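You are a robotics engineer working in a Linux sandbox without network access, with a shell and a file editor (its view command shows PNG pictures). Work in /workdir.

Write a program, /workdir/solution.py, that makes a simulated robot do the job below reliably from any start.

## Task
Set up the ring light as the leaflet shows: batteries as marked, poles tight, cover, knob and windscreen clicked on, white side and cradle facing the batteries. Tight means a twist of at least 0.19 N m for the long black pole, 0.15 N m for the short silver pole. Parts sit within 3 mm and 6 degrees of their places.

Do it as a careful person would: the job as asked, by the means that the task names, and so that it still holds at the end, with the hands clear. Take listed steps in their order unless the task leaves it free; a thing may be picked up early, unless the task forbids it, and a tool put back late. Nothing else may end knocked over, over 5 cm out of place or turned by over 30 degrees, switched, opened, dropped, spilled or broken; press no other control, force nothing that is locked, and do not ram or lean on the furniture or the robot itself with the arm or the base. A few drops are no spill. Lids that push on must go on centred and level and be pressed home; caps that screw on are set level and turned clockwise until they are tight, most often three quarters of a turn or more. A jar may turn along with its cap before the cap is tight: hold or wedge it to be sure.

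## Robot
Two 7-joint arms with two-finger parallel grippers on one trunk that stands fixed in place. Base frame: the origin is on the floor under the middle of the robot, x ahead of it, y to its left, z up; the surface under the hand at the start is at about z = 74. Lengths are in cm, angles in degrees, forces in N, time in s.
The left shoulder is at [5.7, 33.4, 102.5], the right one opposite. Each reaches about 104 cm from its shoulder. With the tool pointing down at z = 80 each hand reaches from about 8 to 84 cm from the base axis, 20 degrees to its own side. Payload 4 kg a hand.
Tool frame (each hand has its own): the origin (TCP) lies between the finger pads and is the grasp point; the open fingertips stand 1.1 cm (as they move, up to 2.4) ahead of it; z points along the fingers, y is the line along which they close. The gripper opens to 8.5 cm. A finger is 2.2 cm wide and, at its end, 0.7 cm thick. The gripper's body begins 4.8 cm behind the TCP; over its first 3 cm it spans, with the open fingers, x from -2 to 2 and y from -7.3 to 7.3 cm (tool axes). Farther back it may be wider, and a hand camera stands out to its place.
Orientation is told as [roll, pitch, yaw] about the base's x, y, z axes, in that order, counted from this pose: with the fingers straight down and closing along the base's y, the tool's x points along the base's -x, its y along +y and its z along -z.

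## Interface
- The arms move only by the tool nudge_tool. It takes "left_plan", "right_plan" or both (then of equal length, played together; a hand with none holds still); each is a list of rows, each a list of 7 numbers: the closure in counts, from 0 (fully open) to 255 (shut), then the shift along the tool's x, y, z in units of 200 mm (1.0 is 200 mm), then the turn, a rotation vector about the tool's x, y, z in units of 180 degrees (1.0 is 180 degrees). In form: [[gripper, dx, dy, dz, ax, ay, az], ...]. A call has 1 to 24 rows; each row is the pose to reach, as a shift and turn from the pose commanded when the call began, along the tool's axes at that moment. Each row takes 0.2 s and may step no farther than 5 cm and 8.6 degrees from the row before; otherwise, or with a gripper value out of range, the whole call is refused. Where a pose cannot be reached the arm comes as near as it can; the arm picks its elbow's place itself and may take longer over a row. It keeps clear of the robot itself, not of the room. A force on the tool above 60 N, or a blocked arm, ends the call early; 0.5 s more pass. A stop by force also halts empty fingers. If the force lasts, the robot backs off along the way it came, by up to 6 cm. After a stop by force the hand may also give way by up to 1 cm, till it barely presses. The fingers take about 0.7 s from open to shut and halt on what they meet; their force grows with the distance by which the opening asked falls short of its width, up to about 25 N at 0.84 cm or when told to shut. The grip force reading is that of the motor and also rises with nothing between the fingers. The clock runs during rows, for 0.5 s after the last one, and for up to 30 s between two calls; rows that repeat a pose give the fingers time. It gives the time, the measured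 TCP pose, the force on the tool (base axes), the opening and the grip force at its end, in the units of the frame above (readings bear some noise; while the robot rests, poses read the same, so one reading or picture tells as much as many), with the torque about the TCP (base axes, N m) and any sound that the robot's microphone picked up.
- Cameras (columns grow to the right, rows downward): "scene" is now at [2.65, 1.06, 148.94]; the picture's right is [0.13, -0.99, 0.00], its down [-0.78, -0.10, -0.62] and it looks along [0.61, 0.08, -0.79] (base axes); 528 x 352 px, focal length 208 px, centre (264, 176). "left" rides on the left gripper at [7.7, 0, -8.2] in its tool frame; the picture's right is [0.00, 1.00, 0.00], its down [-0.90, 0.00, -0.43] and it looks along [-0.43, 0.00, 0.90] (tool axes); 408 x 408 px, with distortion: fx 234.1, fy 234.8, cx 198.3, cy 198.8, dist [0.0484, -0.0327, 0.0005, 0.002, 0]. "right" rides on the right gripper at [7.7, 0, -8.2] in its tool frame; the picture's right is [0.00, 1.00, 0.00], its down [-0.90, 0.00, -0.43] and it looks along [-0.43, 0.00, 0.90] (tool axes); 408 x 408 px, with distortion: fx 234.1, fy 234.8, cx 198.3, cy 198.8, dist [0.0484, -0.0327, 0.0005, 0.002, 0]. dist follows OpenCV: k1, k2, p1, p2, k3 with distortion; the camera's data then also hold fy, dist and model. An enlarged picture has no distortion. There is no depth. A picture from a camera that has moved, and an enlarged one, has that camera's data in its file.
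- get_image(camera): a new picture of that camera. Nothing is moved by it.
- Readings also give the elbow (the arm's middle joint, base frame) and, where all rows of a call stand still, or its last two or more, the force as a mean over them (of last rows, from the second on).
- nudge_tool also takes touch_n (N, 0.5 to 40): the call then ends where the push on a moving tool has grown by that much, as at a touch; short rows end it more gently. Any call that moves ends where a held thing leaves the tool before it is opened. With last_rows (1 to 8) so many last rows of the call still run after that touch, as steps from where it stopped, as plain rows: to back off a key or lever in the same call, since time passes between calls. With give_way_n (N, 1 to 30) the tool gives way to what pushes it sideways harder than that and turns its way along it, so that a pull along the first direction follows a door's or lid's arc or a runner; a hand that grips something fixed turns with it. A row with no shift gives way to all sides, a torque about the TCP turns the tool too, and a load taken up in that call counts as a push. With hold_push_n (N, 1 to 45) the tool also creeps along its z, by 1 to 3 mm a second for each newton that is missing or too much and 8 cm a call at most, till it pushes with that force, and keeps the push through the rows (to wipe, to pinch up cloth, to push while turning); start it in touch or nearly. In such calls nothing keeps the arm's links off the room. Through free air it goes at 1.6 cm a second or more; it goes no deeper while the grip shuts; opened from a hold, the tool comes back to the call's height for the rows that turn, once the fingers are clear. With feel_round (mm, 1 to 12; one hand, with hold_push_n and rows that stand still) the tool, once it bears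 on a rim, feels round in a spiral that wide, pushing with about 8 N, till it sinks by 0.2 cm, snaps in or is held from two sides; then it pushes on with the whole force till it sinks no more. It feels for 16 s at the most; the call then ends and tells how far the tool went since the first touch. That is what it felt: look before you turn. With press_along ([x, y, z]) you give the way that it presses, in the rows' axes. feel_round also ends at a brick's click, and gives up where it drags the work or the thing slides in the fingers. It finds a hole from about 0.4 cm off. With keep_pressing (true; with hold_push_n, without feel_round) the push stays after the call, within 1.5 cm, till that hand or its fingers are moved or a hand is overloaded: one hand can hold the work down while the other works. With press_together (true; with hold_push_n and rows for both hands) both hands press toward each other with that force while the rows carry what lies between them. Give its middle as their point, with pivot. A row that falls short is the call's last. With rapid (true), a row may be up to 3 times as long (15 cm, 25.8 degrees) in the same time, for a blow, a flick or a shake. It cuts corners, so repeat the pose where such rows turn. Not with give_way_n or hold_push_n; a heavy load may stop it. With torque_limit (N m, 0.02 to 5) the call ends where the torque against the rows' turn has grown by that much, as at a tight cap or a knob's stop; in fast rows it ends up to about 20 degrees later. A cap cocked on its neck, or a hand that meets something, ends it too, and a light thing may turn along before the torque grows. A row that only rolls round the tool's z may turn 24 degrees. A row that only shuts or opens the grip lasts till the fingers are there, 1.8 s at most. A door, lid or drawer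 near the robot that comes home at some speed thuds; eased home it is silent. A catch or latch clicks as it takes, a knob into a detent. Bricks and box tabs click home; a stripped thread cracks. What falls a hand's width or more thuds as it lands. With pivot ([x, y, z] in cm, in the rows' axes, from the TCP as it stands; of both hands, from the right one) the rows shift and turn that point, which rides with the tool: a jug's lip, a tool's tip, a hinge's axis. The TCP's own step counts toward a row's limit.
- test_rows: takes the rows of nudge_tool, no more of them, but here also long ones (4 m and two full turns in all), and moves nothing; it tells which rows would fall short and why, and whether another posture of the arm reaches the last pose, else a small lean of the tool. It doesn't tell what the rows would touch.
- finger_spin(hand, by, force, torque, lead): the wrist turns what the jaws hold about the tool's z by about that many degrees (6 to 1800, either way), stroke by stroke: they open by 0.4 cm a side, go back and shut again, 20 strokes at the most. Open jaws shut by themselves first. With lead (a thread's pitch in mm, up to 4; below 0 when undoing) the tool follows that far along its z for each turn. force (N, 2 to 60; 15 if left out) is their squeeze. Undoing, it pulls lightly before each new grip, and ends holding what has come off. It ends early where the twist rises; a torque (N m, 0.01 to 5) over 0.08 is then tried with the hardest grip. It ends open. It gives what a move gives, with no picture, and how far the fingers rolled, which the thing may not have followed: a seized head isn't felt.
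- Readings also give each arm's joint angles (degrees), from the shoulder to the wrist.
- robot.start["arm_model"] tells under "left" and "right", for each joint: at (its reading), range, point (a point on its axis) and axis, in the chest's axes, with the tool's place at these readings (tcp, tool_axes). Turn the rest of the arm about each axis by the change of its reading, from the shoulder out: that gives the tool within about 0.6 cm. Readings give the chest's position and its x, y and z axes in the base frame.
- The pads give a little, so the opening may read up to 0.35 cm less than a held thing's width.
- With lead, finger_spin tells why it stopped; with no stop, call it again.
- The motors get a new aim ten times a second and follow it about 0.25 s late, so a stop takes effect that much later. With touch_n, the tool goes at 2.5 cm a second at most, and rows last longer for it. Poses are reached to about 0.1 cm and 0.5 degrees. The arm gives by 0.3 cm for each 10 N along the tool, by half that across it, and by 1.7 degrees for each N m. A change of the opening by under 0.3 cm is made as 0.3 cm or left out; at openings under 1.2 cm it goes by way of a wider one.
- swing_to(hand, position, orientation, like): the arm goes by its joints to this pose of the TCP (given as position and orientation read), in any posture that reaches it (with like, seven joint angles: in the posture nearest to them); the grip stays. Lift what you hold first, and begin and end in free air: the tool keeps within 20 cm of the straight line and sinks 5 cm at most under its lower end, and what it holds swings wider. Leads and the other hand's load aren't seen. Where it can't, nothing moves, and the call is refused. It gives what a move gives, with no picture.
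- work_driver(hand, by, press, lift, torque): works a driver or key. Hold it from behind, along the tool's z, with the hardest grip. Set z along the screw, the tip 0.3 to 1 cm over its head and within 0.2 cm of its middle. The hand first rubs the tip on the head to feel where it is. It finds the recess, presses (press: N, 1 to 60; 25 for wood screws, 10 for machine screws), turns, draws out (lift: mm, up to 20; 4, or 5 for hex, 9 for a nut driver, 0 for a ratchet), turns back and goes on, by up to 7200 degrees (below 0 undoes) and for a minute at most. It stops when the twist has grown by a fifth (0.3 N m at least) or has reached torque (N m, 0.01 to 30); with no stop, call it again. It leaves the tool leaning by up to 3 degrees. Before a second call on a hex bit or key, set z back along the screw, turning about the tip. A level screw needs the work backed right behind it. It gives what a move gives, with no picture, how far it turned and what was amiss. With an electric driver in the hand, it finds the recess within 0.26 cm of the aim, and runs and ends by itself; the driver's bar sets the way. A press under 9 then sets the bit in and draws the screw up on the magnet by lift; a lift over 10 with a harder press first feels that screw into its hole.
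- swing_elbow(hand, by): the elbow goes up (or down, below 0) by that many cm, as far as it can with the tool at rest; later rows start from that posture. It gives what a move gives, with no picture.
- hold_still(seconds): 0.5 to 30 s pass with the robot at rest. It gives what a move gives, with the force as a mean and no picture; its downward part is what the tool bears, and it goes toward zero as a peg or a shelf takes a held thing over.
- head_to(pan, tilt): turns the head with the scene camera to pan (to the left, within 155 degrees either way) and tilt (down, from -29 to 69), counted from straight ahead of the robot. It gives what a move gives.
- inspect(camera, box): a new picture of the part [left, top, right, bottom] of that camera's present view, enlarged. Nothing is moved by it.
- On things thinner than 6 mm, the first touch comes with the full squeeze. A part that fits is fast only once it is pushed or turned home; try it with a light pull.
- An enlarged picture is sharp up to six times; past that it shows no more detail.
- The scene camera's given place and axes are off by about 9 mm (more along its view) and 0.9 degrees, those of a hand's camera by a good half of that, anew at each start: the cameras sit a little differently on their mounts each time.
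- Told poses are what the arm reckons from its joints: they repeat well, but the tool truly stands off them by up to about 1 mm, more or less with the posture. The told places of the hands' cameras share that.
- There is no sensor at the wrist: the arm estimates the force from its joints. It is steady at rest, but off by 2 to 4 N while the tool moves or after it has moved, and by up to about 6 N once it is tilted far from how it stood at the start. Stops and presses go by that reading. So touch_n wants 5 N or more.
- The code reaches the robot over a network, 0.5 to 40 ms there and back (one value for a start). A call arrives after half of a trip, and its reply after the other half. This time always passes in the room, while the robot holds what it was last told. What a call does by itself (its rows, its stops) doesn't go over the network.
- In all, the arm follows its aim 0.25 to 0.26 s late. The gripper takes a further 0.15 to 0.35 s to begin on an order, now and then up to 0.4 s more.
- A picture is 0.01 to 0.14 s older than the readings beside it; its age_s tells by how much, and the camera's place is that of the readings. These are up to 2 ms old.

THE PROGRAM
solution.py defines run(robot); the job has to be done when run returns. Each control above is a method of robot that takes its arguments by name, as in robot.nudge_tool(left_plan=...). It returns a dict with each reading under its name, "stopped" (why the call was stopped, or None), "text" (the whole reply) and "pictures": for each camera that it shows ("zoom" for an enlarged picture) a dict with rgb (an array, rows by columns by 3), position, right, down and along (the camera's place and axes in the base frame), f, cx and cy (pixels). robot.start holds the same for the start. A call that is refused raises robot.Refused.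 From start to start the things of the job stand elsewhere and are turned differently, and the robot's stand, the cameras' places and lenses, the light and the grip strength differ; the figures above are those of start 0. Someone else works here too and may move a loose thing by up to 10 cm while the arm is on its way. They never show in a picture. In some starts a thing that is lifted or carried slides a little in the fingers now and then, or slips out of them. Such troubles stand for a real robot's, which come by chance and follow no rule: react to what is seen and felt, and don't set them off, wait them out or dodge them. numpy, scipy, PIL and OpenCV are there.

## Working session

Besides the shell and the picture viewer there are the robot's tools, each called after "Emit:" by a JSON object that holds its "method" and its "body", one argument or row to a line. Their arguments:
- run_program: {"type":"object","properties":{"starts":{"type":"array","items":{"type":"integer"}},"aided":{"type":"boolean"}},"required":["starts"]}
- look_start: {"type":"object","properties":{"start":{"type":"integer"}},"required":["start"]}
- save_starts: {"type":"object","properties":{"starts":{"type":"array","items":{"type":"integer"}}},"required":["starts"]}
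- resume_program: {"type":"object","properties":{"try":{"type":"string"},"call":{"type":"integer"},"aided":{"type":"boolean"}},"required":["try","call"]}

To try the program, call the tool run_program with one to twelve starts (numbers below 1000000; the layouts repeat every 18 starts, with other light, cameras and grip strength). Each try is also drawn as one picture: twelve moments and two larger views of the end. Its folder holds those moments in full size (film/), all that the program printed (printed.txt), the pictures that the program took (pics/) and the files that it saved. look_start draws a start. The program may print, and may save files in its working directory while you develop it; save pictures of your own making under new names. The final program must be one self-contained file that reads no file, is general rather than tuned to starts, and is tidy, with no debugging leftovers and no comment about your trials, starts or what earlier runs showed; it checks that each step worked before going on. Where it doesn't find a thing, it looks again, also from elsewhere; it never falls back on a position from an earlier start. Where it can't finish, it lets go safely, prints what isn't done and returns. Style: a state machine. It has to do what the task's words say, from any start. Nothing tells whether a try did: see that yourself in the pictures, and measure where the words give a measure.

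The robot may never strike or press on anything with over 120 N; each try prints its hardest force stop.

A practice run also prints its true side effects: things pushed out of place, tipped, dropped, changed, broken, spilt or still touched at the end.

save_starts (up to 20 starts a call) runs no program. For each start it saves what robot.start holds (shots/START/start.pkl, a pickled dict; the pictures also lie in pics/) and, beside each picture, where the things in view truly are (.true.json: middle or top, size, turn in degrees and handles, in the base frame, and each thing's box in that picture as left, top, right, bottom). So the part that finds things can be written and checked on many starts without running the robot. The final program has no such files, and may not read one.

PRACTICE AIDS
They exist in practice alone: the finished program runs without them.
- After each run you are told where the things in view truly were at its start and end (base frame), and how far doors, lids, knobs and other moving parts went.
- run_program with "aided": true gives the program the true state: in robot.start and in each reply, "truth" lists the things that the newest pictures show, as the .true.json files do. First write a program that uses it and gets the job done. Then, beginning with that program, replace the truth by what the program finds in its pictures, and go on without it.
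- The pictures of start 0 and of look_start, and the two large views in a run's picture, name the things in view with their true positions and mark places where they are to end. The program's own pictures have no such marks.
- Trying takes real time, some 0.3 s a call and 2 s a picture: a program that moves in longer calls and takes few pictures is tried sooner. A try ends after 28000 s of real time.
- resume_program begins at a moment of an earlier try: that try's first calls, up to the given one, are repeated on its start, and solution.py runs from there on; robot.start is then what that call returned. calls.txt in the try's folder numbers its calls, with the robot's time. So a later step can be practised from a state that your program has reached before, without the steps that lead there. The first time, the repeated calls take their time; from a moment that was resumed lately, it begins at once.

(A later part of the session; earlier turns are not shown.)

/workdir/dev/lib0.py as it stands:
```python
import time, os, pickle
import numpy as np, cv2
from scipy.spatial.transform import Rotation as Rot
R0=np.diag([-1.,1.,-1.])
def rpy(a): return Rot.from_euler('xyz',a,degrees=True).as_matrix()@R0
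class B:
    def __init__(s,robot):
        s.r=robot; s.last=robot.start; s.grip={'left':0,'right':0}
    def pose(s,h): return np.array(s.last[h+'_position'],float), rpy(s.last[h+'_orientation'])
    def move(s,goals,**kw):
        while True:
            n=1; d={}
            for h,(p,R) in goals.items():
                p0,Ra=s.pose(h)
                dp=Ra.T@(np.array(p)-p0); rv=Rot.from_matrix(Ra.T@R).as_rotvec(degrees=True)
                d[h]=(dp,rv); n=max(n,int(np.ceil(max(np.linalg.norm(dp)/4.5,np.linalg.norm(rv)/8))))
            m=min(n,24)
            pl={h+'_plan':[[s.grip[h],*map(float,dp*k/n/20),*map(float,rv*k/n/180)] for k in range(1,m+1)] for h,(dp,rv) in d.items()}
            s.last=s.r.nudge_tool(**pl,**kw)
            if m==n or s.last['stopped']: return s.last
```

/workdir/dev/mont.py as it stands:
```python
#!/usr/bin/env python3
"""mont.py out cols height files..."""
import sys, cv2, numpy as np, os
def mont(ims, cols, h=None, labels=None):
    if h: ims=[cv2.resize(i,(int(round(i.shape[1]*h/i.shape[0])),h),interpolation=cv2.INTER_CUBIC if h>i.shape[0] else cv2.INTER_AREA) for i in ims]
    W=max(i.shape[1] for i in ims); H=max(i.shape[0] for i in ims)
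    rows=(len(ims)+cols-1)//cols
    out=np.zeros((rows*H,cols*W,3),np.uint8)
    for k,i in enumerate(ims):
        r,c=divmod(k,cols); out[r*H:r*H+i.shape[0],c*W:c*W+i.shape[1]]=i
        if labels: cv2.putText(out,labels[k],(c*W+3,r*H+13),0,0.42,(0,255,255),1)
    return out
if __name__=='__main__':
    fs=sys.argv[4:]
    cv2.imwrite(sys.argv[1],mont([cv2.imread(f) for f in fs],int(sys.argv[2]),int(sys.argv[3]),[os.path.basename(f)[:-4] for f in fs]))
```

```bash
cd /workdir; cat >> dev/lib0.py <<'EOF'
def unit(v): v=np.asarray(v,float); return v/np.linalg.norm(v)
def Rz(a): return Rot.from_euler('z',a,degrees=True).as_matrix()
def Ry(a): return Rot.from_euler('y',a,degrees=True).as_matrix()
def Rx(a): return Rot.from_euler('x',a,degrees=True).as_matrix()
def wrap(a): return (a+180)%360-180
LIM=np.array([175,126,175,145,175,117,175.])
def iks(h,p,R,swivels=(0,15,-15,30,-30,50,-50)):
    sg=1 if h=='left' else -1
    S=np.array([6,33*sg,102.5]);a,b=42.08,31.43
    W=np.array(p)-30.95*R[:,2];d=np.linalg.norm(W-S)
    if d>a+b-0.1 or d<25: return []
    u=(W-S)/d; up=unit(np.array([0,0,1.])-u*u[2]); sd=np.cross(up,u)*sg
    x=(a*a-b*b+d*d)/(2*d); r=np.sqrt(a*a-x*x); out=[]
    for sw in swivels:
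        E=x*u+r*(np.cos(np.radians(sw))*up+np.sin(np.radians(sw))*sd)
        az=np.degrees(np.arctan2(E[1],E[0])); q2=np.degrees(np.arccos(E[2]/a))
        if abs(wrap(az-np.degrees(np.arctan2(u[1],u[0]))))>100: az=wrap(az+180);q2=-q2
        M=Rz(az)@Ry(q2); f=M.T@(W-S-E)/b
        q3=np.degrees(np.arctan2(f[1],f[0]));q4=np.degrees(np.arccos(np.clip(f[2],-1,1)))
        N=(M@Rz(q3)@Ry(q4)).T@R@Rz(180)
        q5,q6,q7=np.degrees([np.arctan2(N[1,2],N[0,2]),np.arccos(np.clip(N[2,2],-1,1)),np.arctan2(N[2,1],-N[2,0])])
        for q in ([-sg*az,q2,sg*q3,q4,sg*q5,q6,sg*q7],[-sg*az,q2,sg*q3,q4,wrap(sg*q5+180),-q6,wrap(sg*q7+180)]):
            q=np.array(q)
            if np.all(abs(q)<LIM-3): out.append((abs(sw)+0.3*abs(q[4]),q))
    return [q for c,q in sorted(out,key=lambda t:t[0])]
def to_rpy(R): return Rot.from_matrix(R@R0).as_euler('xyz',degrees=True)
CAMP=np.array([7.7,0,-8.2]); CAMR=np.array([[0,1,0],[-.9028,0,-.43],[-.43,0,.9028]]).T
def lookpose(target,dist,az,el,roll=0):
    """camera at azimuth az, elevation el from target; fingers below the view when roll=0"""
    d=Rz(az)@Ry(-el)@np.array([1.,0,0]); along=-d; right=Rz(az)@np.array([0,1.,0]); down=np.cross(along,right)
    C=np.c_[right,down,along]@Rz(roll); R=C@CAMR.T
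    u,_,vt=np.linalg.svd(R);R=u@vt
    return np.array(target)+dist*d-R@CAMP,R
LOG=open('log.txt','w') if os.getcwd().startswith('/workdir/runs') else None
np.set_printoptions(precision=2,suppress=True,linewidth=200)
def log(*a): print(*a,file=LOG,flush=True)
class B(B):
    shots=[]
    def swing(s,h,p,R):
        q=iks(h,p,R)
        if not q: log('noik',h,p); return False
        t=time.time();t0=s.last['t']
        try: s.last=s.r.swing_to(hand=h,position=list(map(float,p)),orientation=list(map(float,to_rpy(R))),like=list(map(float,q[0])))
        except s.r.Refused as e: log('refused',e); return False
        pp,RR=s.pose(h)
        log('swing',h,'%.1f %.1f'%(time.time()-t,s.last['t']-t0),q[0].round(),np.round(s.last[h+'_joint angles']),pp-p,s.last['stopped'])
        return True
    def shot(s,h,tag,box=None):
        r=s.r.get_image(camera=h) if box is None else s.r.inspect(camera=h,box=[int(v) for v in box])
        c=dict(list(r['pictures'].values())[0]); c['tag']=tag;c['hand']=h;c['read']={k:v for k,v in s.last.items() if k not in('pictures','text','truth')}
        c['truth']=r.get('truth'); c['text']=r['text']
        s.shots.append(c); return c
    def zoom(s,h,tag,target,radius):
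        p,R=s.pose(h); c=(R@CAMR).T@(np.array(target)-p-R@CAMP)
        u=c[:2]/c[2]*234.1+198.5; w=min(203,max(34,radius/c[2]*234.1)); u=np.clip(u,w,408-w)
        return s.shot(h,tag,[u[0]-w,u[1]-w,u[0]+w,u[1]+w])
    def save(s): pickle.dump(s.shots,open('shots.pkl','wb'))
EOF
cat dev/lib0.py - > solution.py <<'EOF'
def run(robot):
    b=B(robot)
    log(robot.start['truth'])
    b.swing('right',[35,-50,115],rpy([0,0,-90]))
    T=[58.5,7,76]
    h='left'
    for g in (0,128,255):
        b.grip[h]=g; b.move({h:([46,8,100],rpy([0,0,-70]))}); b.last=robot.hold_still(seconds=1)
        b.shot(h,'f%d'%g); b.shot(h,'f%d'%g,[0,0,408,408])
    b.grip[h]=0; b.move({h:([46,8,105],rpy([0,0,-70]))})
    for az,el,roll,d in [(180,89,0,30),(180,60,0,30),(135,45,0,28),(90,60,0,30),(90,85,0,22),(180,35,0,30),(180,80,90,35),(180,80,150,30),(225,60,0,30),(180,75,-90,25),(150,75,-150,40)]:
        if b.swing(h,*lookpose(T,d,az,el,roll)):
            b.shot(h,'cal');b.zoom(h,'foot',T,11)
    for name,T,r in [('bay',[56,10,76],5),('post',[64,7,79],4),('shaft',[54,2.5,76],2.5),('cover',[44.2,25.5,76.7],6),('bar',[60.6,31.3,76.3],13),('knob',[66.1,40.4,75.4],2.5),('bat',[52,50.1,74.7],3.5),('board',[54.1,31.3,74.9],17)]:
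        for az,el in [(180,88),(180,40),(90,50)]:
            if b.swing(h,*lookpose(T,max(26,2.2*r),az,el)):
                b.zoom(h,name,T,r)
                if name=='bar':
                    b.zoom(h,'barmid',T,2.5);b.zoom(h,'barend',[60.6,41.5,76.3],2.5)
    b.save()
EOF
```

```text
(no output)
```

Emit:
{"method": "run_program", "body": {
  "starts": [0],
  "aided": true
}}

```text
start 0: the program ran to its end; ended at 211 s after 81 calls; force stops 0; side effects: none; picture: runs/006_start0/film.png
truly, at the start (base frame, cm): ring light foot middle [58.5, 7.0, 77.8], turned -90.0 degrees; crossbar middle [60.6, 31.3, 76.3], turned -90.0 degrees; small light ring middle [64.3, -22.5, 84.4], turned -74.0 degrees; phone cradle middle [54.2, -30.1, 79.6], turned -74.0 degrees; microphone middle [61.3, -24.8, 79.3], turned 111.0 degrees; battery middle [53.5, 15.3, 74.7], turned -180.0 degrees; battery middle [52.0, 50.1, 74.7], turned -11.0 degrees; battery middle [66.8, 21.9, 74.7], turned 95.0 degrees; battery cover middle [44.2, 25.5, 76.7], turned 168.0 degrees; dimmer knob middle [66.1, 40.4, 75.4], turned -6.0 degrees; long black pole middle [47.5, -24.2, 79.3], turned 108.0 degrees; short silver pole middle [71.7, -14.6, 75.3], turned -72.0 degrees; foam windscreen middle [48.5, -15.3, 77.0], turned 147.0 degrees; battery parts board middle [54.1, 31.3, 74.9], turned -90.0 degrees; ring parts board middle [57.2, -21.4, 75.5], turned -74.0 degrees
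truly, at the end (base frame, cm): ring light foot middle [57.9, 5.8, 77.8], turned -87.0 degrees; crossbar middle [63.0, 31.2, 76.3], turned -74.0 degrees; small light ring middle [64.3, -22.5, 84.4], turned -74.0 degrees; phone cradle middle [54.2, -30.1, 79.6], turned -74.0 degrees; microphone middle [61.3, -24.8, 79.3], turned 111.0 degrees; battery middle [53.5, 15.3, 74.7], turned 179.0 degrees; battery middle [52.0, 50.1, 74.7], turned -11.0 degrees; battery middle [67.9, 22.1, 74.7], turned 96.0 degrees; battery cover middle [44.2, 25.5, 76.7], turned 168.0 degrees; dimmer knob middle [66.1, 40.4, 75.4], turned -6.0 degrees; long black pole middle [47.5, -24.2, 79.3], turned 108.0 degrees; short silver pole middle [71.7, -14.6, 75.3], turned -72.0 degrees; foam windscreen middle [48.5, -15.3, 77.0], turned 147.0 degrees; side panel tube middle [71.2, 57.7, 74.5], turned -85.0 degrees; battery parts board middle [54.1, 31.3, 74.9], turned -90.0 degrees; side panel tube middle [73.0, 60.3, 74.6], turned -89.0 degrees
```

```bash
cd /workdir; head -1 runs/006*/log.txt | cut -c1-700; tail -n +2 runs/006*/log.txt | cut -c1-220; python3 - <<'EOF'
import pickle,sys,cv2,glob
sys.path.insert(0,'dev')
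from mont import mont
S=pickle.load(open(glob.glob('runs/006*/shots.pkl')[0],'rb'))
print(len(S)); print(S[0]['text']); print({k:v for k,v in S[1].items() if k in('f','cx','cy','text')})
cv2.imwrite('v/a.png',mont([s['rgb'][:,:,::-1] for s in S[:6]],3))
EOF
```

```text
[{'name': 'ring light foot', 'centre': [58.5, 7.0, 77.8], 'size': [15.0, 17.0, 7.6], 'yaw': -90.0, 'tilt': 0, 'foot_top_z': [74.0, 81.6]}, {'name': 'crossbar', 'centre': [60.6, 31.3, 76.3], 'size': [23.1, 2.8, 2.4], 'yaw': -90.0, 'tilt': 0, 'foot_top_z': [75.1, 77.5]}, {'name': 'small light ring', 'centre': [64.3, -22.5, 84.4], 'size': [16.0, 2.3, 18.6], 'yaw': -74.0, 'tilt': 0, 'foot_top_z': [75.1, 93.7]}, {'name': 'phone cradle', 'centre': [54.2, -30.1, 79.6], 'size': [8.0, 2.2, 9.0], 'yaw': -74.0, 'tilt': 0, 'foot_top_z': [75.1, 84.1]}, {'name': 'microphone', 'centre': [61.3, -24.8, 79.3], 'size': [2.1, 2.1, 8.4], 'yaw': 111.0, 'tilt': 0, 'foot_top_z': [75.1, 83.5]}, {'name': 'battery', '
swing right 1.2 2.5 [-30.   3.   0.  84.  -0.  93. 120.] [-33.   3.  -2.  84.   0.  93. 121.] [-0.06 -0.02  0.03] None
swing left 5.2 12.2 [ 37.  25.  -0. 100.  26.  37. -55.] [ 37.  25.   0. 100.  26.  36. -55.] [ 0.03 -0.    0.03] None
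swing left 2.6 5.7 [ 61.  30.  -0. 134. -72. -49.  18.] [ 62.  30.   1. 134. -72. -48.  18.] [-0.02 -0.02 -0.03] None
noik left [48.14 17.36 85.8 ]
swing left 3.7 8.1 [-13.  48.  -0.  86. -56.  75. 134.] [-15.  48.  -3.  86. -54.  73. 133.] [-0.01  0.03  0.02] None
swing left 0.9 2.0 [  6.  43.   0.  87. -39.  54. 108.] [  7.  43.   2.  86. -40.  55. 108.] [ 0.01 -0.03  0.01] None
swing left 4.3 8.8 [ 81.  68.  -0. 136. -78. -85. -24.] [ 82.  68.   2. 136. -77. -83. -24.] [-0.01  0.02 -0.04] None
swing left 3.7 8.1 [ 12.  23.   0.  94. -29.  52.  96.] [ 11.  22.  -0.  94. -30.  52.  96.] [-0.03  0.01  0.01] None
swing left 1.4 2.8 [ 17.  46.  -0.  56. -15.  86. 136.] [ 16.  47.  -2.  55. -14.  86. 136.] [ 0.03 -0.   -0.05] None
swing left 6.3 14.1 [  64.   53.    0.   74.   52.   83. -131.] [  65.   53.    2.   74.   50.   82. -130.] [0.01 0.02 0.04] None
swing left 0.9 2.0 [  46.   48.    0.   68.   29.   75. -149.] [  47.   48.    3.   68.   27.   75. -148.] [-0.02 -0.06  0.03] None
swing left 0.9 2.0 [  35.   39.   -0.   52.   12.   98. -155.] [  36.   39.    3.   51.   10.   98. -154.] [0.01 0.07 0.04] None
swing left 2.4 5.2 [ 36.  24.   0. 111.  37.  27. -67.] [ 36.  24.   0. 111.  37.  27. -66.] [-0.04 -0.01 -0.01] None
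swing left 2.9 6.2 [ 75.  68.  -0. 141. -70. -84. -28.] [ 77.  68.   2. 141. -70. -82. -28.] [ 0.01 -0.    0.03] None
swing left 5.2 10.0 [-19.  58.   0.  89. -61.  80. 148.] [-21.  58.  -3.  89. -59.  78. 147.] [ 0.03  0.02 -0.02] None
swing left 4.9 10.7 [ 33.  30.   0.  93.  25.  36. -51.] [ 34.  30.   1.  92.  24.  36. -49.] [ 0.09 -0.    0.06] None
refused it found no way there; nothing moved
swing left 4.5 10.0 [-14.  61.  -0.  72. -63.  83. 134.] [-16.  61.  -3.  72. -60.  81. 133.] [ 0.03 -0.05  0.04] None
swing left 4.8 11.2 [ 46.  27.  -0. 105.  37.  33. -75.] [ 47.  28.   2. 105.  35.  33. -73.] [-0.   -0.02 -0.04] None
swing left 3.0 6.5 [ 82.  63.  -0. 129. -79. -77. -12.] [ 83.  63.   2. 130. -79. -76. -13.] [ 0.02 -0.03 -0.01] None
swing left 5.3 11.2 [-12.  56.  -0.  97. -68.  74. 152.] [-14.  56.  -2.  97. -67.  72. 152.] [ 0.04 -0.02  0.01] None
swing left 5.0 11.3 [ 21.   3.  -0. 140.  41.  14. -59.] [ 25.   3.   5. 140.  40.  14. -58.] [-0.01  0.01 -0.04] None
noik left [30.29 25.5  83.9 ]
swing left 5.1 11.5 [-41.  56.   0.  94. -44.  87. 158.] [-43.  56.  -3.  94. -42.  85. 156.] [-0.01  0.05 -0.01] None
swing left 4.1 8.9 [  3.  18.  -0. 114.   4.  21.  -6.] [  3.  18.   1. 114.   2.  21.  -4.] [-0.02  0.03 -0.02] None
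noik left [44.7  31.3  85.17]
swing left 3.3 7.7 [-37.  73.   0.  45. -50. 107. 132.] [-37.  72.  -1.  45. -49. 106. 132.] [-0.    0.01  0.04] None
swing left 2.8 6.3 [-10.  28.  -0. 106. -14.  20.  22.] [-11.  28.  -0. 105. -14.  20.  22.] [0.01 0.01 0.02] None
noik left [52.19 40.4  82.6 ]
noik left [66.1  52.85 84.91]
swing left 1.6 3.4 [-32.  19.  -0. 124. -47.  19.  74.] [-33.  19.  -1. 124. -45.  19.  72.] [-0.    0.01  0.02] None
noik left [38.09 50.1  81.9 ]
noik left [52.   62.55 84.21]
swing left 2.0 4.7 [  3.   3.   0. 117.   3.  33.  -5.] [  5.   3.   2. 117.   2.  33.  -5.] [-0.03 -0.01  0.04] None
noik left [31.46 31.3  89.43]
swing left 3.5 7.7 [-44.  66.   0.  50. -45. 113. 135.] [-45.  66.  -2.  50. -44. 112. 135.] [0.01 0.03 0.02] None
46
taken
{'f': 233.3, 'cx': 199.3, 'cy': 198.6, 'text': '1.00 times; it has an f, cx and cy of its own'}
```

View /workdir/v/a.png

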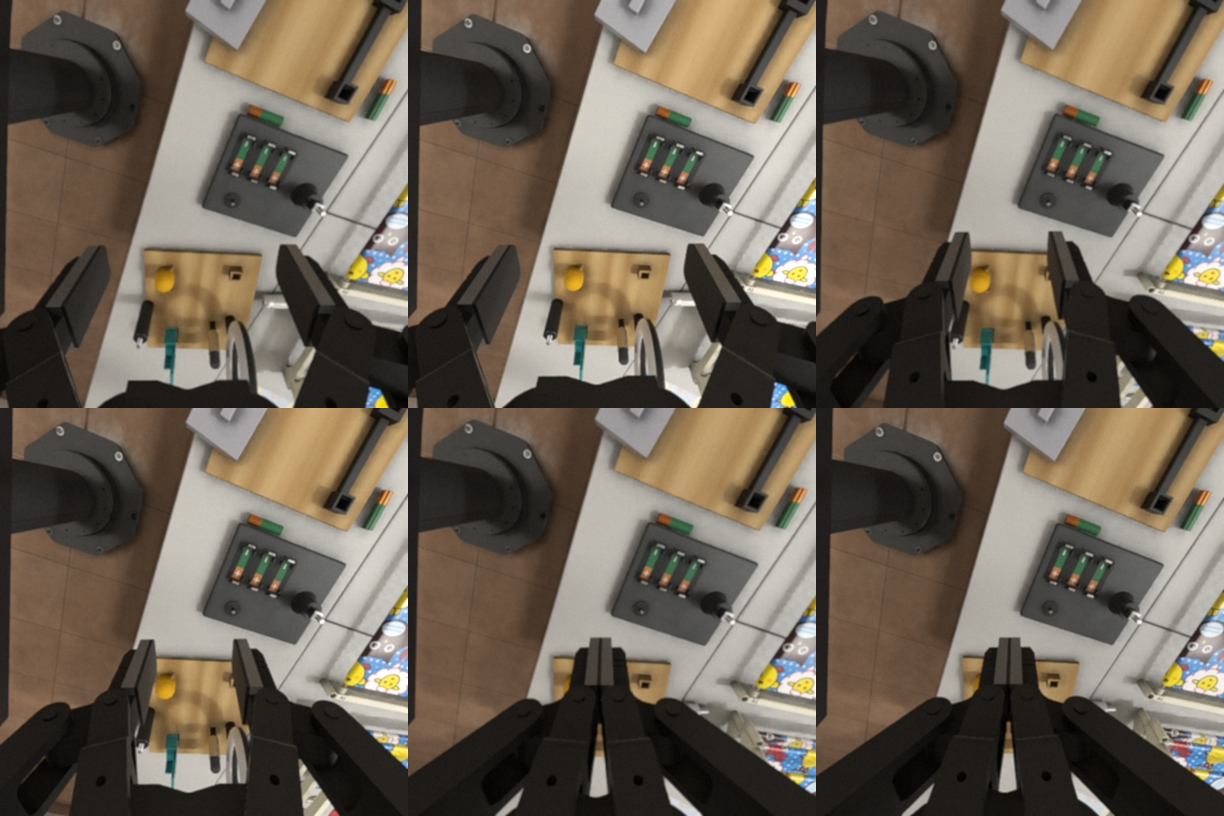

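```bash
cd /workdir; python3 - <<'EOF'
import pickle,sys,cv2,glob
sys.path.insert(0,'dev')
from mont import mont
S=pickle.load(open(glob.glob('runs/006*/shots.pkl')[0],'rb'))
idx=[i for i,s in enumerate(S) if s['tag'] in('bay','post','shaft','cover','barmid','barend','knob','bat')]
idx=[7,15]+idx
print([(i,S[i]['tag']) for i in range(26,len(S))])
cv2.imwrite('v/a.png',mont([S[i]['rgb'][:,:,::-1] for i in idx],5,None,[f"{i} {S[i]['tag']}" for i in idx]))
EOF
```

```text
[(26, 'bay'), (27, 'bay'), (28, 'bay'), (29, 'post'), (30, 'post'), (31, 'shaft'), (32, 'shaft'), (33, 'shaft'), (34, 'cover'), (35, 'cover'), (36, 'bar'), (37, 'barmid'), (38, 'barend'), (39, 'bar'), (40, 'barmid'), (41, 'barend'), (42, 'knob'), (43, 'bat'), (44, 'board'), (45, 'board')]
```

View /workdir/v/a.png

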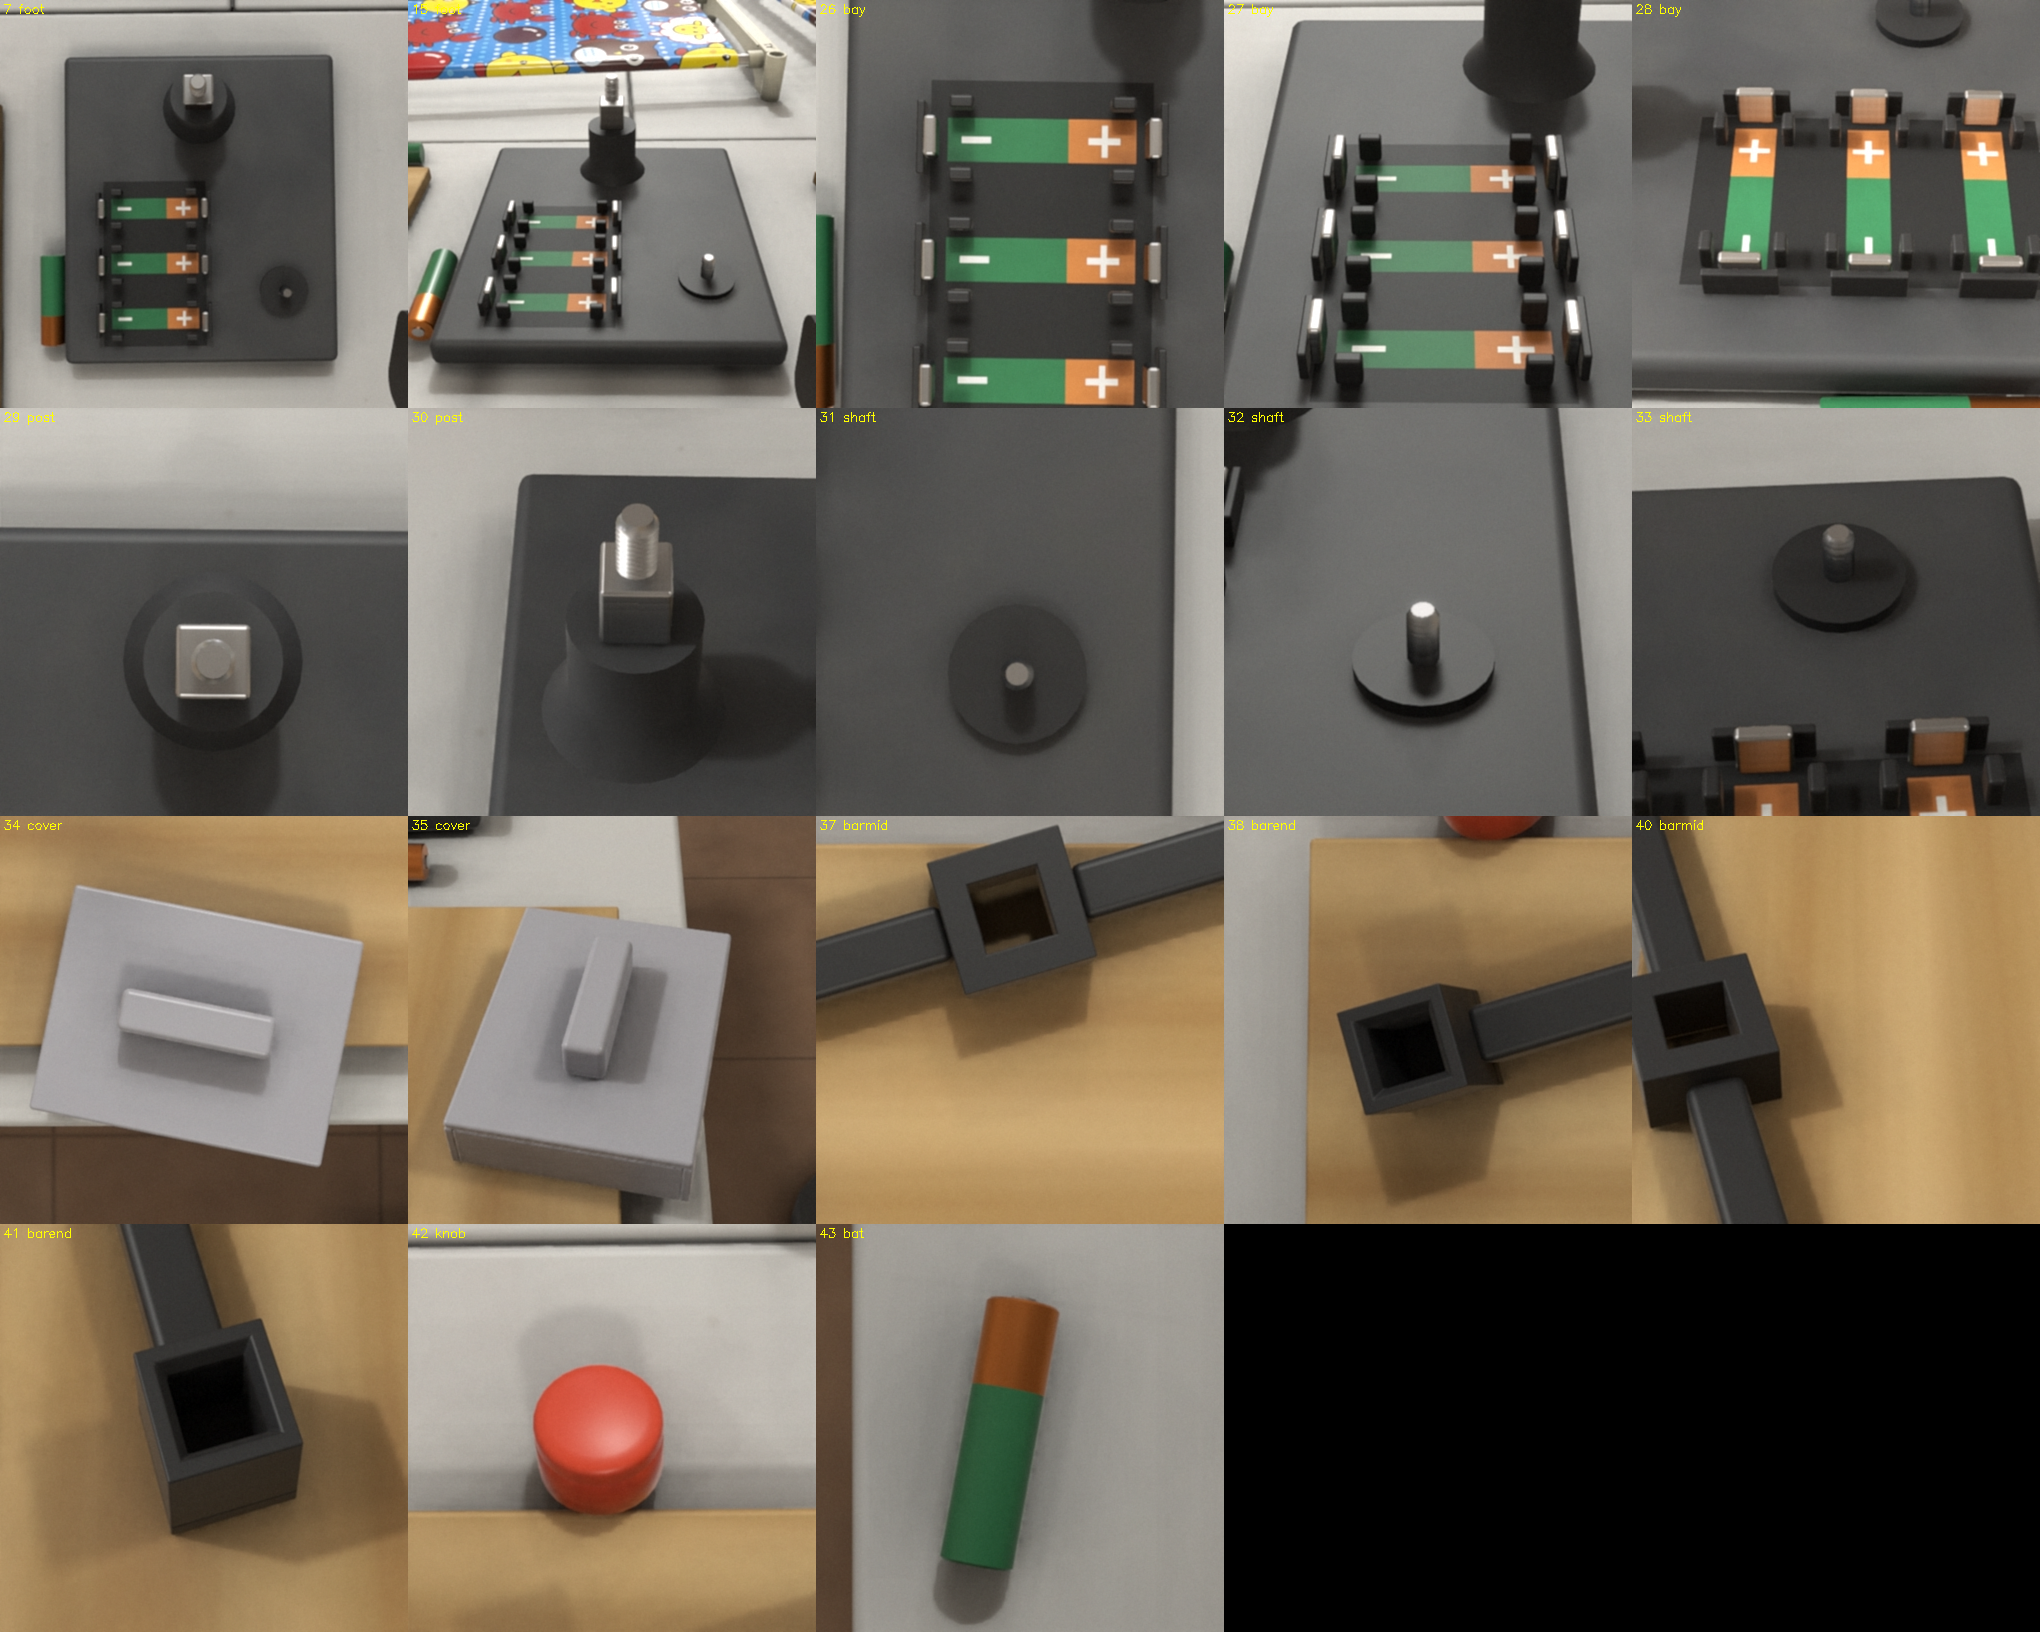

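```bash
cd /workdir; python3 - <<'EOF'
import pickle,sys,cv2,glob
sys.path.insert(0,'dev')
from lib0 import *
np.set_printoptions(precision=3)
S=pickle.load(open(glob.glob('runs/006*/shots.pkl')[0],'rb'))
for c in S[:8]+S[9:26:2]+S[40:]:
    r=c['read'];h='left'
    p=np.array(r[h+'_position']);R=rpy(r[h+'_orientation'])
    C=np.c_[c['right'],c['down'],c['along']]
    print(c['tag'],R.T@(c['position']-p),Rot.from_matrix(R.T@C@CAMR.T).as_rotvec(degrees=True),c['f'],c['cx'],c['cy'],r['left_opening'],r['left_contact_force'],r['left_ft_torque'],r['chest position'])
EOF
cat runs/003_start0/pics/00[234]_zoom.json
```

```text
f0 [ 7.649  0.021 -8.08 ] [ 0.123 -0.024 -0.018] 234.1 198.3 198.8 8.52 [1.2, 0.9, 0.7] [-0.16, 0.38, -0.03] [0.01, -0.01, 102.47]
f0 [ 7.649  0.021 -8.08 ] [ 0.123 -0.024 -0.018] 233.3 199.3 198.6 8.52 [1.2, 0.9, 0.7] [-0.16, 0.38, -0.03] [0.01, -0.01, 102.47]
f128 [ 7.643  0.008 -8.08 ] [ 0.117 -0.013 -0.029] 234.1 198.3 198.8 4.24 [0.8, -0.1, 0.9] [0.04, 0.19, 0.01] [0.01, -0.01, 102.47]
f128 [ 7.643  0.008 -8.08 ] [ 0.117 -0.013 -0.029] 233.3 199.3 198.6 4.24 [0.8, -0.1, 0.9] [0.04, 0.19, 0.01] [0.01, -0.01, 102.47]
f255 [ 7.633  0.003 -8.087] [ 0.142 -0.037 -0.049] 234.1 198.3 198.8 0.0 [0.8, -0.5, 0.4] [0.1, 0.18, -0.02] [0.01, -0.01, 102.47]
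f255 [ 7.633  0.003 -8.087] [ 0.142 -0.037 -0.049] 233.3 199.3 198.6 0.0 [0.8, -0.5, 0.4] [0.1, 0.18, -0.02] [0.01, -0.01, 102.47]
cal [ 7.666  0.037 -8.099] [ 0.013 -0.074 -0.075] 234.1 198.3 198.8 8.52 [0.2, -0.9, 0.4] [0.13, 0.13, -0.03] [0.01, -0.01, 102.47]
foot [ 7.658  0.037 -8.103] [ 0.013 -0.074 -0.075] 560.0 206.3 203.5 8.52 [0.2, -0.9, 0.4] [0.13, 0.13, -0.03] [0.01, -0.01, 102.47]
foot [ 7.657  0.024 -8.113] [-0.055 -0.157 -0.052] 558.4 205.1 207.0 8.52 [0.6, -0.2, -0.7] [-0.09, -0.11, -0.03] [0.01, -0.01, 102.47]
foot [ 7.669  0.    -8.097] [-0.071 -0.001 -0.109] 558.4 205.1 207.0 8.52 [-0.9, -2.8, -1.4] [0.23, -0.2, -0.1] [0.01, -0.01, 102.47]
foot [ 7.714 -0.009 -8.072] [-0.072  0.051 -0.033] 412.1 205.1 205.4 8.52 [0.7, -0.4, 0.2] [0.1, 0.19, -0.14] [0.01, -0.01, 102.47]
foot [ 7.599  0.019 -8.127] [ 0.006 -0.098 -0.06 ] 558.4 205.1 208.2 8.52 [-0.2, 0.8, -1.4] [-0.05, -0.32, -0.05] [0.01, -0.01, 102.47]
foot [ 7.698 -0.015 -8.068] [-0.025  0.04  -0.112] 652.6 206.4 204.9 8.52 [2.6, -1.4, -0.8] [0.25, 0.27, -0.35] [0.01, -0.01, 102.47]
foot [ 7.697 -0.027 -8.101] [-0.014  0.057  0.021] 558.4 205.1 205.9 8.52 [0.6, -1.2, -0.3] [0.27, 0.16, -0.11] [0.01, -0.01, 102.47]
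foot [ 7.644  0.031 -8.116] [ 0.003 -0.139  0.006] 558.4 205.1 205.9 8.52 [-1.1, -0.1, -0.9] [0.01, 0.08, -0.13] [0.01, -0.01, 102.47]
foot [ 7.675  0.023 -8.071] [ 0.073 -0.027  0.065] 467.4 204.9 206.5 8.52 [0.3, -1.7, -1.0] [0.14, 0.12, 0.02] [0.01, 0.0, 102.47]
foot [ 7.626 -0.011 -8.135] [0.145 0.048 0.007] 742.6 206.8 204.9 8.52 [2.1, -1.6, -1.7] [0.37, 0.35, 0.02] [0.01, -0.01, 102.47]
barmid [ 7.64  -0.045 -8.097] [-0.083  0.04  -0.103] 1406.2 199.9 208.8 8.52 [-0.1, -4.7, -2.2] [0.18, -0.16, -0.1] [0.01, -0.01, 102.47]
barend [ 7.64  -0.055 -8.097] [-0.082  0.04  -0.107] 1409.6 205.9 -285.3 8.52 [-0.1, -4.7, -2.2] [0.18, -0.16, -0.1] [0.01, -0.01, 102.47]
knob [ 7.703  0.004 -8.082] [-0.028 -0.144 -0.068] 1406.2 205.9 208.8 8.52 [1.1, 0.4, -2.5] [0.01, 0.07, -0.13] [0.01, -0.01, 102.47]
bat [ 7.685  0.029 -8.108] [-0.038 -0.108 -0.025] 1406.2 205.9 208.8 8.52 [1.9, -1.5, 0.3] [0.29, 0.24, 0.01] [0.01, -0.01, 102.47]
board [ 7.691  0.05  -8.082] [-0.015 -0.169 -0.053] 454.4 205.0 205.6 8.52 [0.4, 0.7, -1.1] [-0.22, 0.02, -0.2] [0.01, -0.01, 102.47]
board [ 7.647 -0.023 -8.088] [ 0.05   0.026 -0.118] 453.5 205.0 206.5 8.52 [-0.9, -1.7, -0.4] [0.3, -0.28, 0.09] [0.01, -0.01, 102.47]
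{"position": [36.55, -13.02, 114.73], "right": [0.0008, 1.0, -0.0], "down": [0.903, -0.0007, 0.4296], "along": [0.4296, -0.0003, -0.903], "f": 875.9, "cx": -188.7, "cy": 144.2, "age_s": 0.017}{"position": [36.55, -13.02, 114.73], "right": [0.0008, 1.0, -0.0], "down": [0.903, -0.0007, 0.4296], "along": [0.4296, -0.0003, -0.903], "f": 535.0, "cx": 324.3, "cy": 167.7, "age_s": 0.014}{"position": [38.22, 29.04, 114.62], "right": [-0.0009, 1.0, -0.0032], "down": [0.9029, 0.0022, 0.4299], "along": [0.4299, -0.0025, -0.9029], "f": 534.8, "cx": 166.9, "cy": 234.9, "age_s": 0.031}
```

```bash
mkdir -p /workdir/src; cd /workdir; cat > src/a_geometry.py <<'EOF'
"""Assembles the desk ring light shown on the leaflet.

Lengths are in cm, angles in degrees, poses are 4 x 4 matrices in the base frame.
The parts are found by fitting their shapes to the edges in the hand cameras' pictures;
a state machine then takes the leaflet's steps in order and checks each of them.
"""
import itertools

import cv2
import numpy as np
from scipy.spatial.transform import Rotation

# ----------------------------------------------------------------------------- geometry

EX, EY, EZ = np.eye(3)


def unit(v):
    v = np.asarray(v, float)
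    return v / np.maximum(np.linalg.norm(v, axis=-1, keepdims=True), 1e-12)


def length(v):
    return np.linalg.norm(v, axis=-1)


def dot(a, b):
    return np.einsum('...i,...i->...', a, b)


def wrap(angle):
    return (angle + 180) % 360 - 180


def heading(v):
    return np.degrees(np.arctan2(v[1], v[0]))


def angle_between(a, b):
    return np.degrees(np.arccos(np.clip(dot(unit(a), unit(b)), -1, 1)))


def frame(axes=None, origin=(0, 0, 0)):
    pose = np.eye(4)
    if axes is not None:
        pose[:3, :3] = axes
    pose[:3, 3] = origin
    return pose


def shift(x=0.0, y=0.0, z=0.0):
    return frame(origin=(x, y, z))


def turn(vector):
    """The pose that turns by a rotation vector."""
    return frame(cv2.Rodrigues(np.radians(np.asarray(vector, float)))[0])


def turn_of(pose):
    return Rotation.from_matrix(pose[:3, :3]).as_rotvec(degrees=True)


def invert(pose):
    return frame(pose[:3, :3].T, -pose[:3, :3].T @ pose[:3, 3])


def apply(pose, points):
    return np.asarray(points, float) @ pose[:3, :3].T + pose[:3, 3]


def turned_about(pose, point, vector):
    return shift(*point) @ turn(vector) @ shift(*-np.asarray(point)) @ pose


def frame_along(z, x_hint, origin=(0, 0, 0)):
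    """The pose with the given z axis whose x axis is nearest to x_hint."""
    z = unit(z)
    y = unit(np.cross(z, np.asarray(x_hint) + (1e-7, 2e-7, 3e-7)))
    return frame(np.column_stack([np.cross(y, z), y, z]), origin)


def between(a, b, share):
    """The pose that share of the way from a to b."""
    axes = (a @ turn(share * turn_of(invert(a) @ b)))[:3, :3]
    return frame(axes, a[:3, 3] + share * (b[:3, 3] - a[:3, 3]))


def spread(half, step, most=16):
    """Evenly spaced values within -half..half."""
    count = int(np.clip(round(2 * half / step + 0.013), 1, most))
    return half * ((np.arange(count) + 0.5) * 2 / count - 1)


def edge_rows(points, tangent, face_a, face_b, radius):
    """Edge samples: point, tangent, the normals of the two faces and the edge's rounding."""
    points = np.atleast_2d(points)
    columns = [np.broadcast_to(v, points.shape) for v in (points, tangent, face_a, face_b)]
    return np.hstack(columns + [np.full((len(points), 1), radius)])


def slab_span(origins, rays, half):
    """The range of ray parameters within -half..half, for each coordinate."""
    rays = np.where(np.abs(rays) < 1e-9, 1e-9, rays)
    a, b = (-half - origins) / rays, (half - origins) / rays
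    return np.minimum(a, b), np.maximum(a, b)


class Box:
    """A block that is part of a shape; `hollow` makes it the rim of a square hole."""

    def __init__(self, size, z, colour, at=(0, 0), fillet=0.0, pose=None, hollow=False):
        self.half = np.array([size[0], size[1], z[1] - z[0]]) / 2
        self.pose = (frame() if pose is None else pose) @ shift(*at, (z[0] + z[1]) / 2)
        self.inverse = invert(self.pose)
        self.colour, self.fillet = colour, fillet
        self.flat, self.hollow = z[1] == z[0], hollow

    def edges(self):
        inner, rows = self.half - self.fillet, []
        for along in (0, 1) if self.flat else (0, 1, 2):
            i, j = sorted({0, 1, 2} - {along})
            for a, b in itertools.product((-1, 1), (1,) if self.flat else (-1, 1)):
                tangent, face_a, face_b = np.eye(3)[along], a * np.eye(3)[i], b * np.eye(3)[j]
                points = np.outer(spread(inner[along], 0.4), tangent) + inner * (face_a + face_b)
                rows.append(edge_rows(points, tangent, face_a, face_b, self.fillet))
        return np.vstack(rows)

    def flanks(self):
        return np.zeros((0, 13))

    def distance(self, points):
        beyond = np.abs(apply(self.inverse, points)) - self.half
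        return length(np.maximum(beyond, 0)) + np.minimum(beyond.max(axis=-1), 0)

    def hides(self, points, eye, margin):
        origins = apply(self.inverse, points)
        half = np.maximum(self.half + margin - 0.35 * self.fillet, 1e-3)
        near, far = slab_span(origins, apply(self.inverse, eye) - origins, half)
        return np.maximum(near.max(axis=-1), 0) < np.minimum(far.min(axis=-1), 1)


class Round:
    """A cylinder, cone or tube that is part of a shape."""
    flat = hollow = False

    def __init__(self, radius, z, colour, at=(0, 0), fillet=(0.0, 0.0), pose=None, bore=0.0,
                 rims=(True, True)):
        self.radii = np.broadcast_to(radius, 2).astype(float)
        self.half = np.array([self.radii.max(), self.radii.max(), (z[1] - z[0]) / 2])
        self.pose = (frame() if pose is None else pose) @ shift(*at, (z[0] + z[1]) / 2)
        self.inverse = invert(self.pose)
        self.colour, self.fillet, self.bore, self.rims = colour, fillet, bore, rims

    def edges(self):
        angles = np.pi * spread(1.0, 0.35 / (np.pi * self.radii.max()), 40)
        outward = np.column_stack([np.cos(angles), np.sin(angles), 0 * angles])
        tangent, rows = np.cross(EZ, outward), [np.zeros((0, 13))]
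        for side, radius, fillet, shown in zip((-1, 1), self.radii, self.fillet, self.rims):
            if shown:
                points = outward * (radius - fillet) + side * (self.half[2] - fillet) * EZ
                rows.append(edge_rows(points, tangent, outward, side * EZ, fillet))
            if shown and self.bore:
                points = outward * (self.bore + fillet) + side * (self.half[2] - fillet) * EZ
                rows.append(edge_rows(points, tangent, -outward, side * EZ, fillet))
        return np.vstack(rows)

    def flanks(self):
        """Samples on the axis; the outline lies one radius to either side of them."""
        half = self.half[2] - sum(self.fillet) / 2
        if self.bore or half < 0.15 or abs(self.radii[0] - self.radii[1]) > 0.3 * half:
            return np.zeros((0, 13))
        z = spread(half, 0.35) + (self.fillet[0] - self.fillet[1]) / 2
        rows = np.vstack([edge_rows(np.outer(z, EZ), side * EZ, 0 * EZ, 0 * EZ, 0.0) for side in (-1, 1)])
        rows[:, 12] = np.tile(np.interp(z, [-self.half[2], self.half[2]], self.radii), 2)
        return rows

    def distance(self, points):
        local = apply(self.inverse, points)
        radial = length(local[..., :2])
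        out = radial - self.half[0]
        if self.bore:
            out = np.maximum(out, self.bore - radial)
        up = np.abs(local[..., 2]) - self.half[2]
        return np.hypot(np.maximum(out, 0), np.maximum(up, 0)) + np.minimum(np.maximum(out, up), 0)

    def hides(self, points, eye, margin):
        origins = apply(self.inverse, points)
        rays = apply(self.inverse, eye) - origins
        margin -= 0.35 * max(self.fillet)
        near, far = slab_span(origins[..., 2], rays[..., 2], max(self.half[2] + margin, 1e-3))
        near, far = np.maximum(near, 0), np.minimum(far, 1)
        speed = dot(rays[..., :2], rays[..., :2]) + 1e-12
        middle = -dot(origins[..., :2], rays[..., :2]) / speed
        nearest = dot(origins[..., :2], origins[..., :2]) - middle ** 2 * speed

        def reach(radius):
            return np.sqrt(np.maximum(radius ** 2 - nearest, 0) / speed)

        outer = reach(self.radii.min() + margin)
        near, far = np.maximum(near, middle - outer), np.minimum(far, middle + outer)
        if not self.bore:
            return near < far
        inner = reach(self.bore - margin)
        return (near < far) & ((near < middle - inner) | (far > middle + inner))


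class Shape:
    """A rigid thing made of solids, with samples of the edges that a camera may see."""

    def __init__(self, *solids):
        self.all_solids = solids
        self.solids = [s for s in solids if not s.flat]
        rows, colours, kinds = [], [], []
        for solid in solids:
            rim = 'hole' if solid.hollow else 'print' if solid.flat else 'edge'
            for part, kind in ((solid.edges(), rim), (solid.flanks(), 'flank')):
                vectors = part[:, :12].reshape(-1, 4, 3) @ solid.pose[:3, :3].T
                vectors[:, 0] += solid.pose[:3, 3]
                rows.append(np.hstack([vectors.reshape(-1, 12), part[:, 12:]]))
                colours += [solid.colour] * len(part)
                kinds += [kind] * len(part)
        self.rows, self.colours, self.kinds = np.vstack(rows), np.array(colours), np.array(kinds)
        signs = np.array(list(itertools.product((-1, 1), repeat=3)))
        corners = np.vstack([apply(s.pose, signs * s.half) for s in solids])
        self.low, self.high = corners.min(axis=0), corners.max(axis=0)
        self.centre, self.radius = (self.low + self.high) / 2, length(self.high - self.low) / 2

    def distance(self, points):
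        return np.min([solid.distance(points) for solid in self.solids], axis=0)

    def hides(self, points, eye, margin):
        return np.any([solid.hides(points, eye, margin) for solid in self.solids], axis=0)

    def edge_points(self, eye):
        """For all samples: the point seen from eye, its outward normal, and how it shows."""
        point, tangent, face_a, face_b = (self.rows[:, i:i + 3] for i in (0, 3, 6, 9))
        sight = unit(eye - point)
        a, b = dot(face_a, sight), dot(face_b, sight)
        flank, edge = self.kinds == 'flank', self.kinds == 'edge'
        normal = unit(np.cross(tangent, sight))
        outward = np.where(edge[:, None], face_a + face_b, face_a)
        normal[dot(normal, outward) < 0] *= -1
        crease = edge & (a > 0) & (b > 0)
        offset = np.where(crease[:, None], unit(outward), normal)
        crease &= (self.rows[:, 12] < 0.09) & (np.minimum(a, b) > 0.15)
        outline = edge & (a * b < 0) | flank | (self.kinds == 'print') & (b > 0.2)
        crease |= (self.kinds == 'hole') & (b > 0.2)
        side_on = np.abs(dot(tangent, sight)) < 0.95
        return point + self.rows[:, 12:] * offset, normal, outline & side_on, crease & side_on

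    def visible_edges(self, eye):
        """The samples seen from eye: index, point, normal, and whether on the outline."""
        point, normal, outline, crease = self.edge_points(eye)
        index = np.flatnonzero(outline | crease)
        index = index[~self.hides(point[index], eye, -0.02)]
        return index, point[index], normal[index], outline[index]


class Body:
    """A shape at a pose."""

    def __init__(self, name, shape, pose=None):
        self.name, self.shape, self.pose = name, shape, pose

    @property
    def centre(self):
        return apply(self.pose, self.shape.centre)

    def at(self, pose):
        return Body(self.name, self.shape, pose)

    def distance(self, points):
        return self.shape.distance(apply(invert(self.pose), points))

    def hides(self, points, eye, margin=0.1):
        rays = points - eye
        share = np.clip(dot(self.centre - eye, rays) / dot(rays, rays), 0, 1)
        hidden = length(eye + share[:, None] * rays - self.centre) < self.shape.radius + margin
        if hidden.any():
            inverse = invert(self.pose)
            hidden[hidden] = self.shape.hides(apply(inverse, points[hidden]), apply(inverse, eye), margin)
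        return hidden
EOF
cat dev/lib0.py - > solution.py <<'EOF'
def run(robot):
    b=B(robot)
    def grip(h,g):
        b.grip[h]=g; b.last=robot.nudge_tool(**{h+'_plan':[[g,0,0,0,0,0,0]]*2}); log('grip',g,b.last[h+'_opening'],b.last[h+'_grasp_force'],b.last['t'])
    def weigh(h):
        b.last=robot.hold_still(seconds=1); log('force',b.last[h+'_contact_force'])
    def show(name,c,r,h='right',o='left'):
        sg=1 if h=='right' else -1
        # c: offset of the part's middle below the TCP
        P=np.array([52,-sg*(12+c),112.])
        for k,R in enumerate([rpy([0,0,90*sg]),Rx(sg*50)@rpy([0,0,90*sg]),Rx(sg*88)@rpy([0,0,90*sg]),rpy([0,0,180*sg])]):
            if k in(1,2): R=R@Rz(180)
            if not b.swing(h,P,R): continue
            if k==0: b.zoom(h,name+'_own',P+R[:,2]*c,r)
            b.zoom(o,name,P+R[:,2]*c,r)
            if r>4 and k<3: b.zoom(o,name+'_end',P+R[:,2]*(2*c+.5),2.5)
            if name=='black': b.shot(o,'hand',[0,0,408,408])
    b.swing('left',[52,16,110],Rx(-105)@rpy([0,0,90]))
    for name,P,yaw,c,r in [('black',[47.5,-24.2,81.5],196,2.2,5),('wind',[48.5,-15.3,77.9],90,.9,3),('mic',[61.3,-24.8,81.8],16,2.5,5),('cradle',[54.2,-30.1,83.2],106,3.6,6),('ring',[64.3,-22.5,92.8],106,8.4,10.5)]:
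        h='right'
        if name=='mic': continue
        R=rpy([0,0,yaw]);P=np.array(P)
        if not b.swing(h,[P[0],P[1],115],R): continue
        grip(h,90); b.move({h:(P+[0,0,3],R)}); b.move({h:(P,R)},touch_n=8); log(b.last['stopped']); grip(h,255)
        b.move({h:(P+[0,0,3],R)});weigh(h)
        b.move({h:([P[0],P[1],115],R)})
        show(name,c,r)
        if name=='ring': break
        b.swing(h,[P[0],P[1],115],R); b.move({h:(P+[0,0,3],R)}); b.move({h:(P,R)},touch_n=8); log(b.last['stopped']); grip(h,90); b.move({h:([P[0],P[1],115],R)})
        b.save()
    b.swing('right',[35,-55,115],rpy([0,0,90]))
    h='left'
    for az,el in [(90,85),(120,55),(150,60)]:
        if b.swing(h,*lookpose([60,-20,76],38,az,el)):
            for name,T,r in [('rboard',[57.2,-21.4,75],17),('mic',[61.3,-24.8,79.3],5),('silver',[71.7,-14.6,75.3],5),('cradle2',[54.2,-30.1,79.6],7)]: b.zoom(h,name,T,r)
    b.save()
EOF
```

```text
(no output)
```

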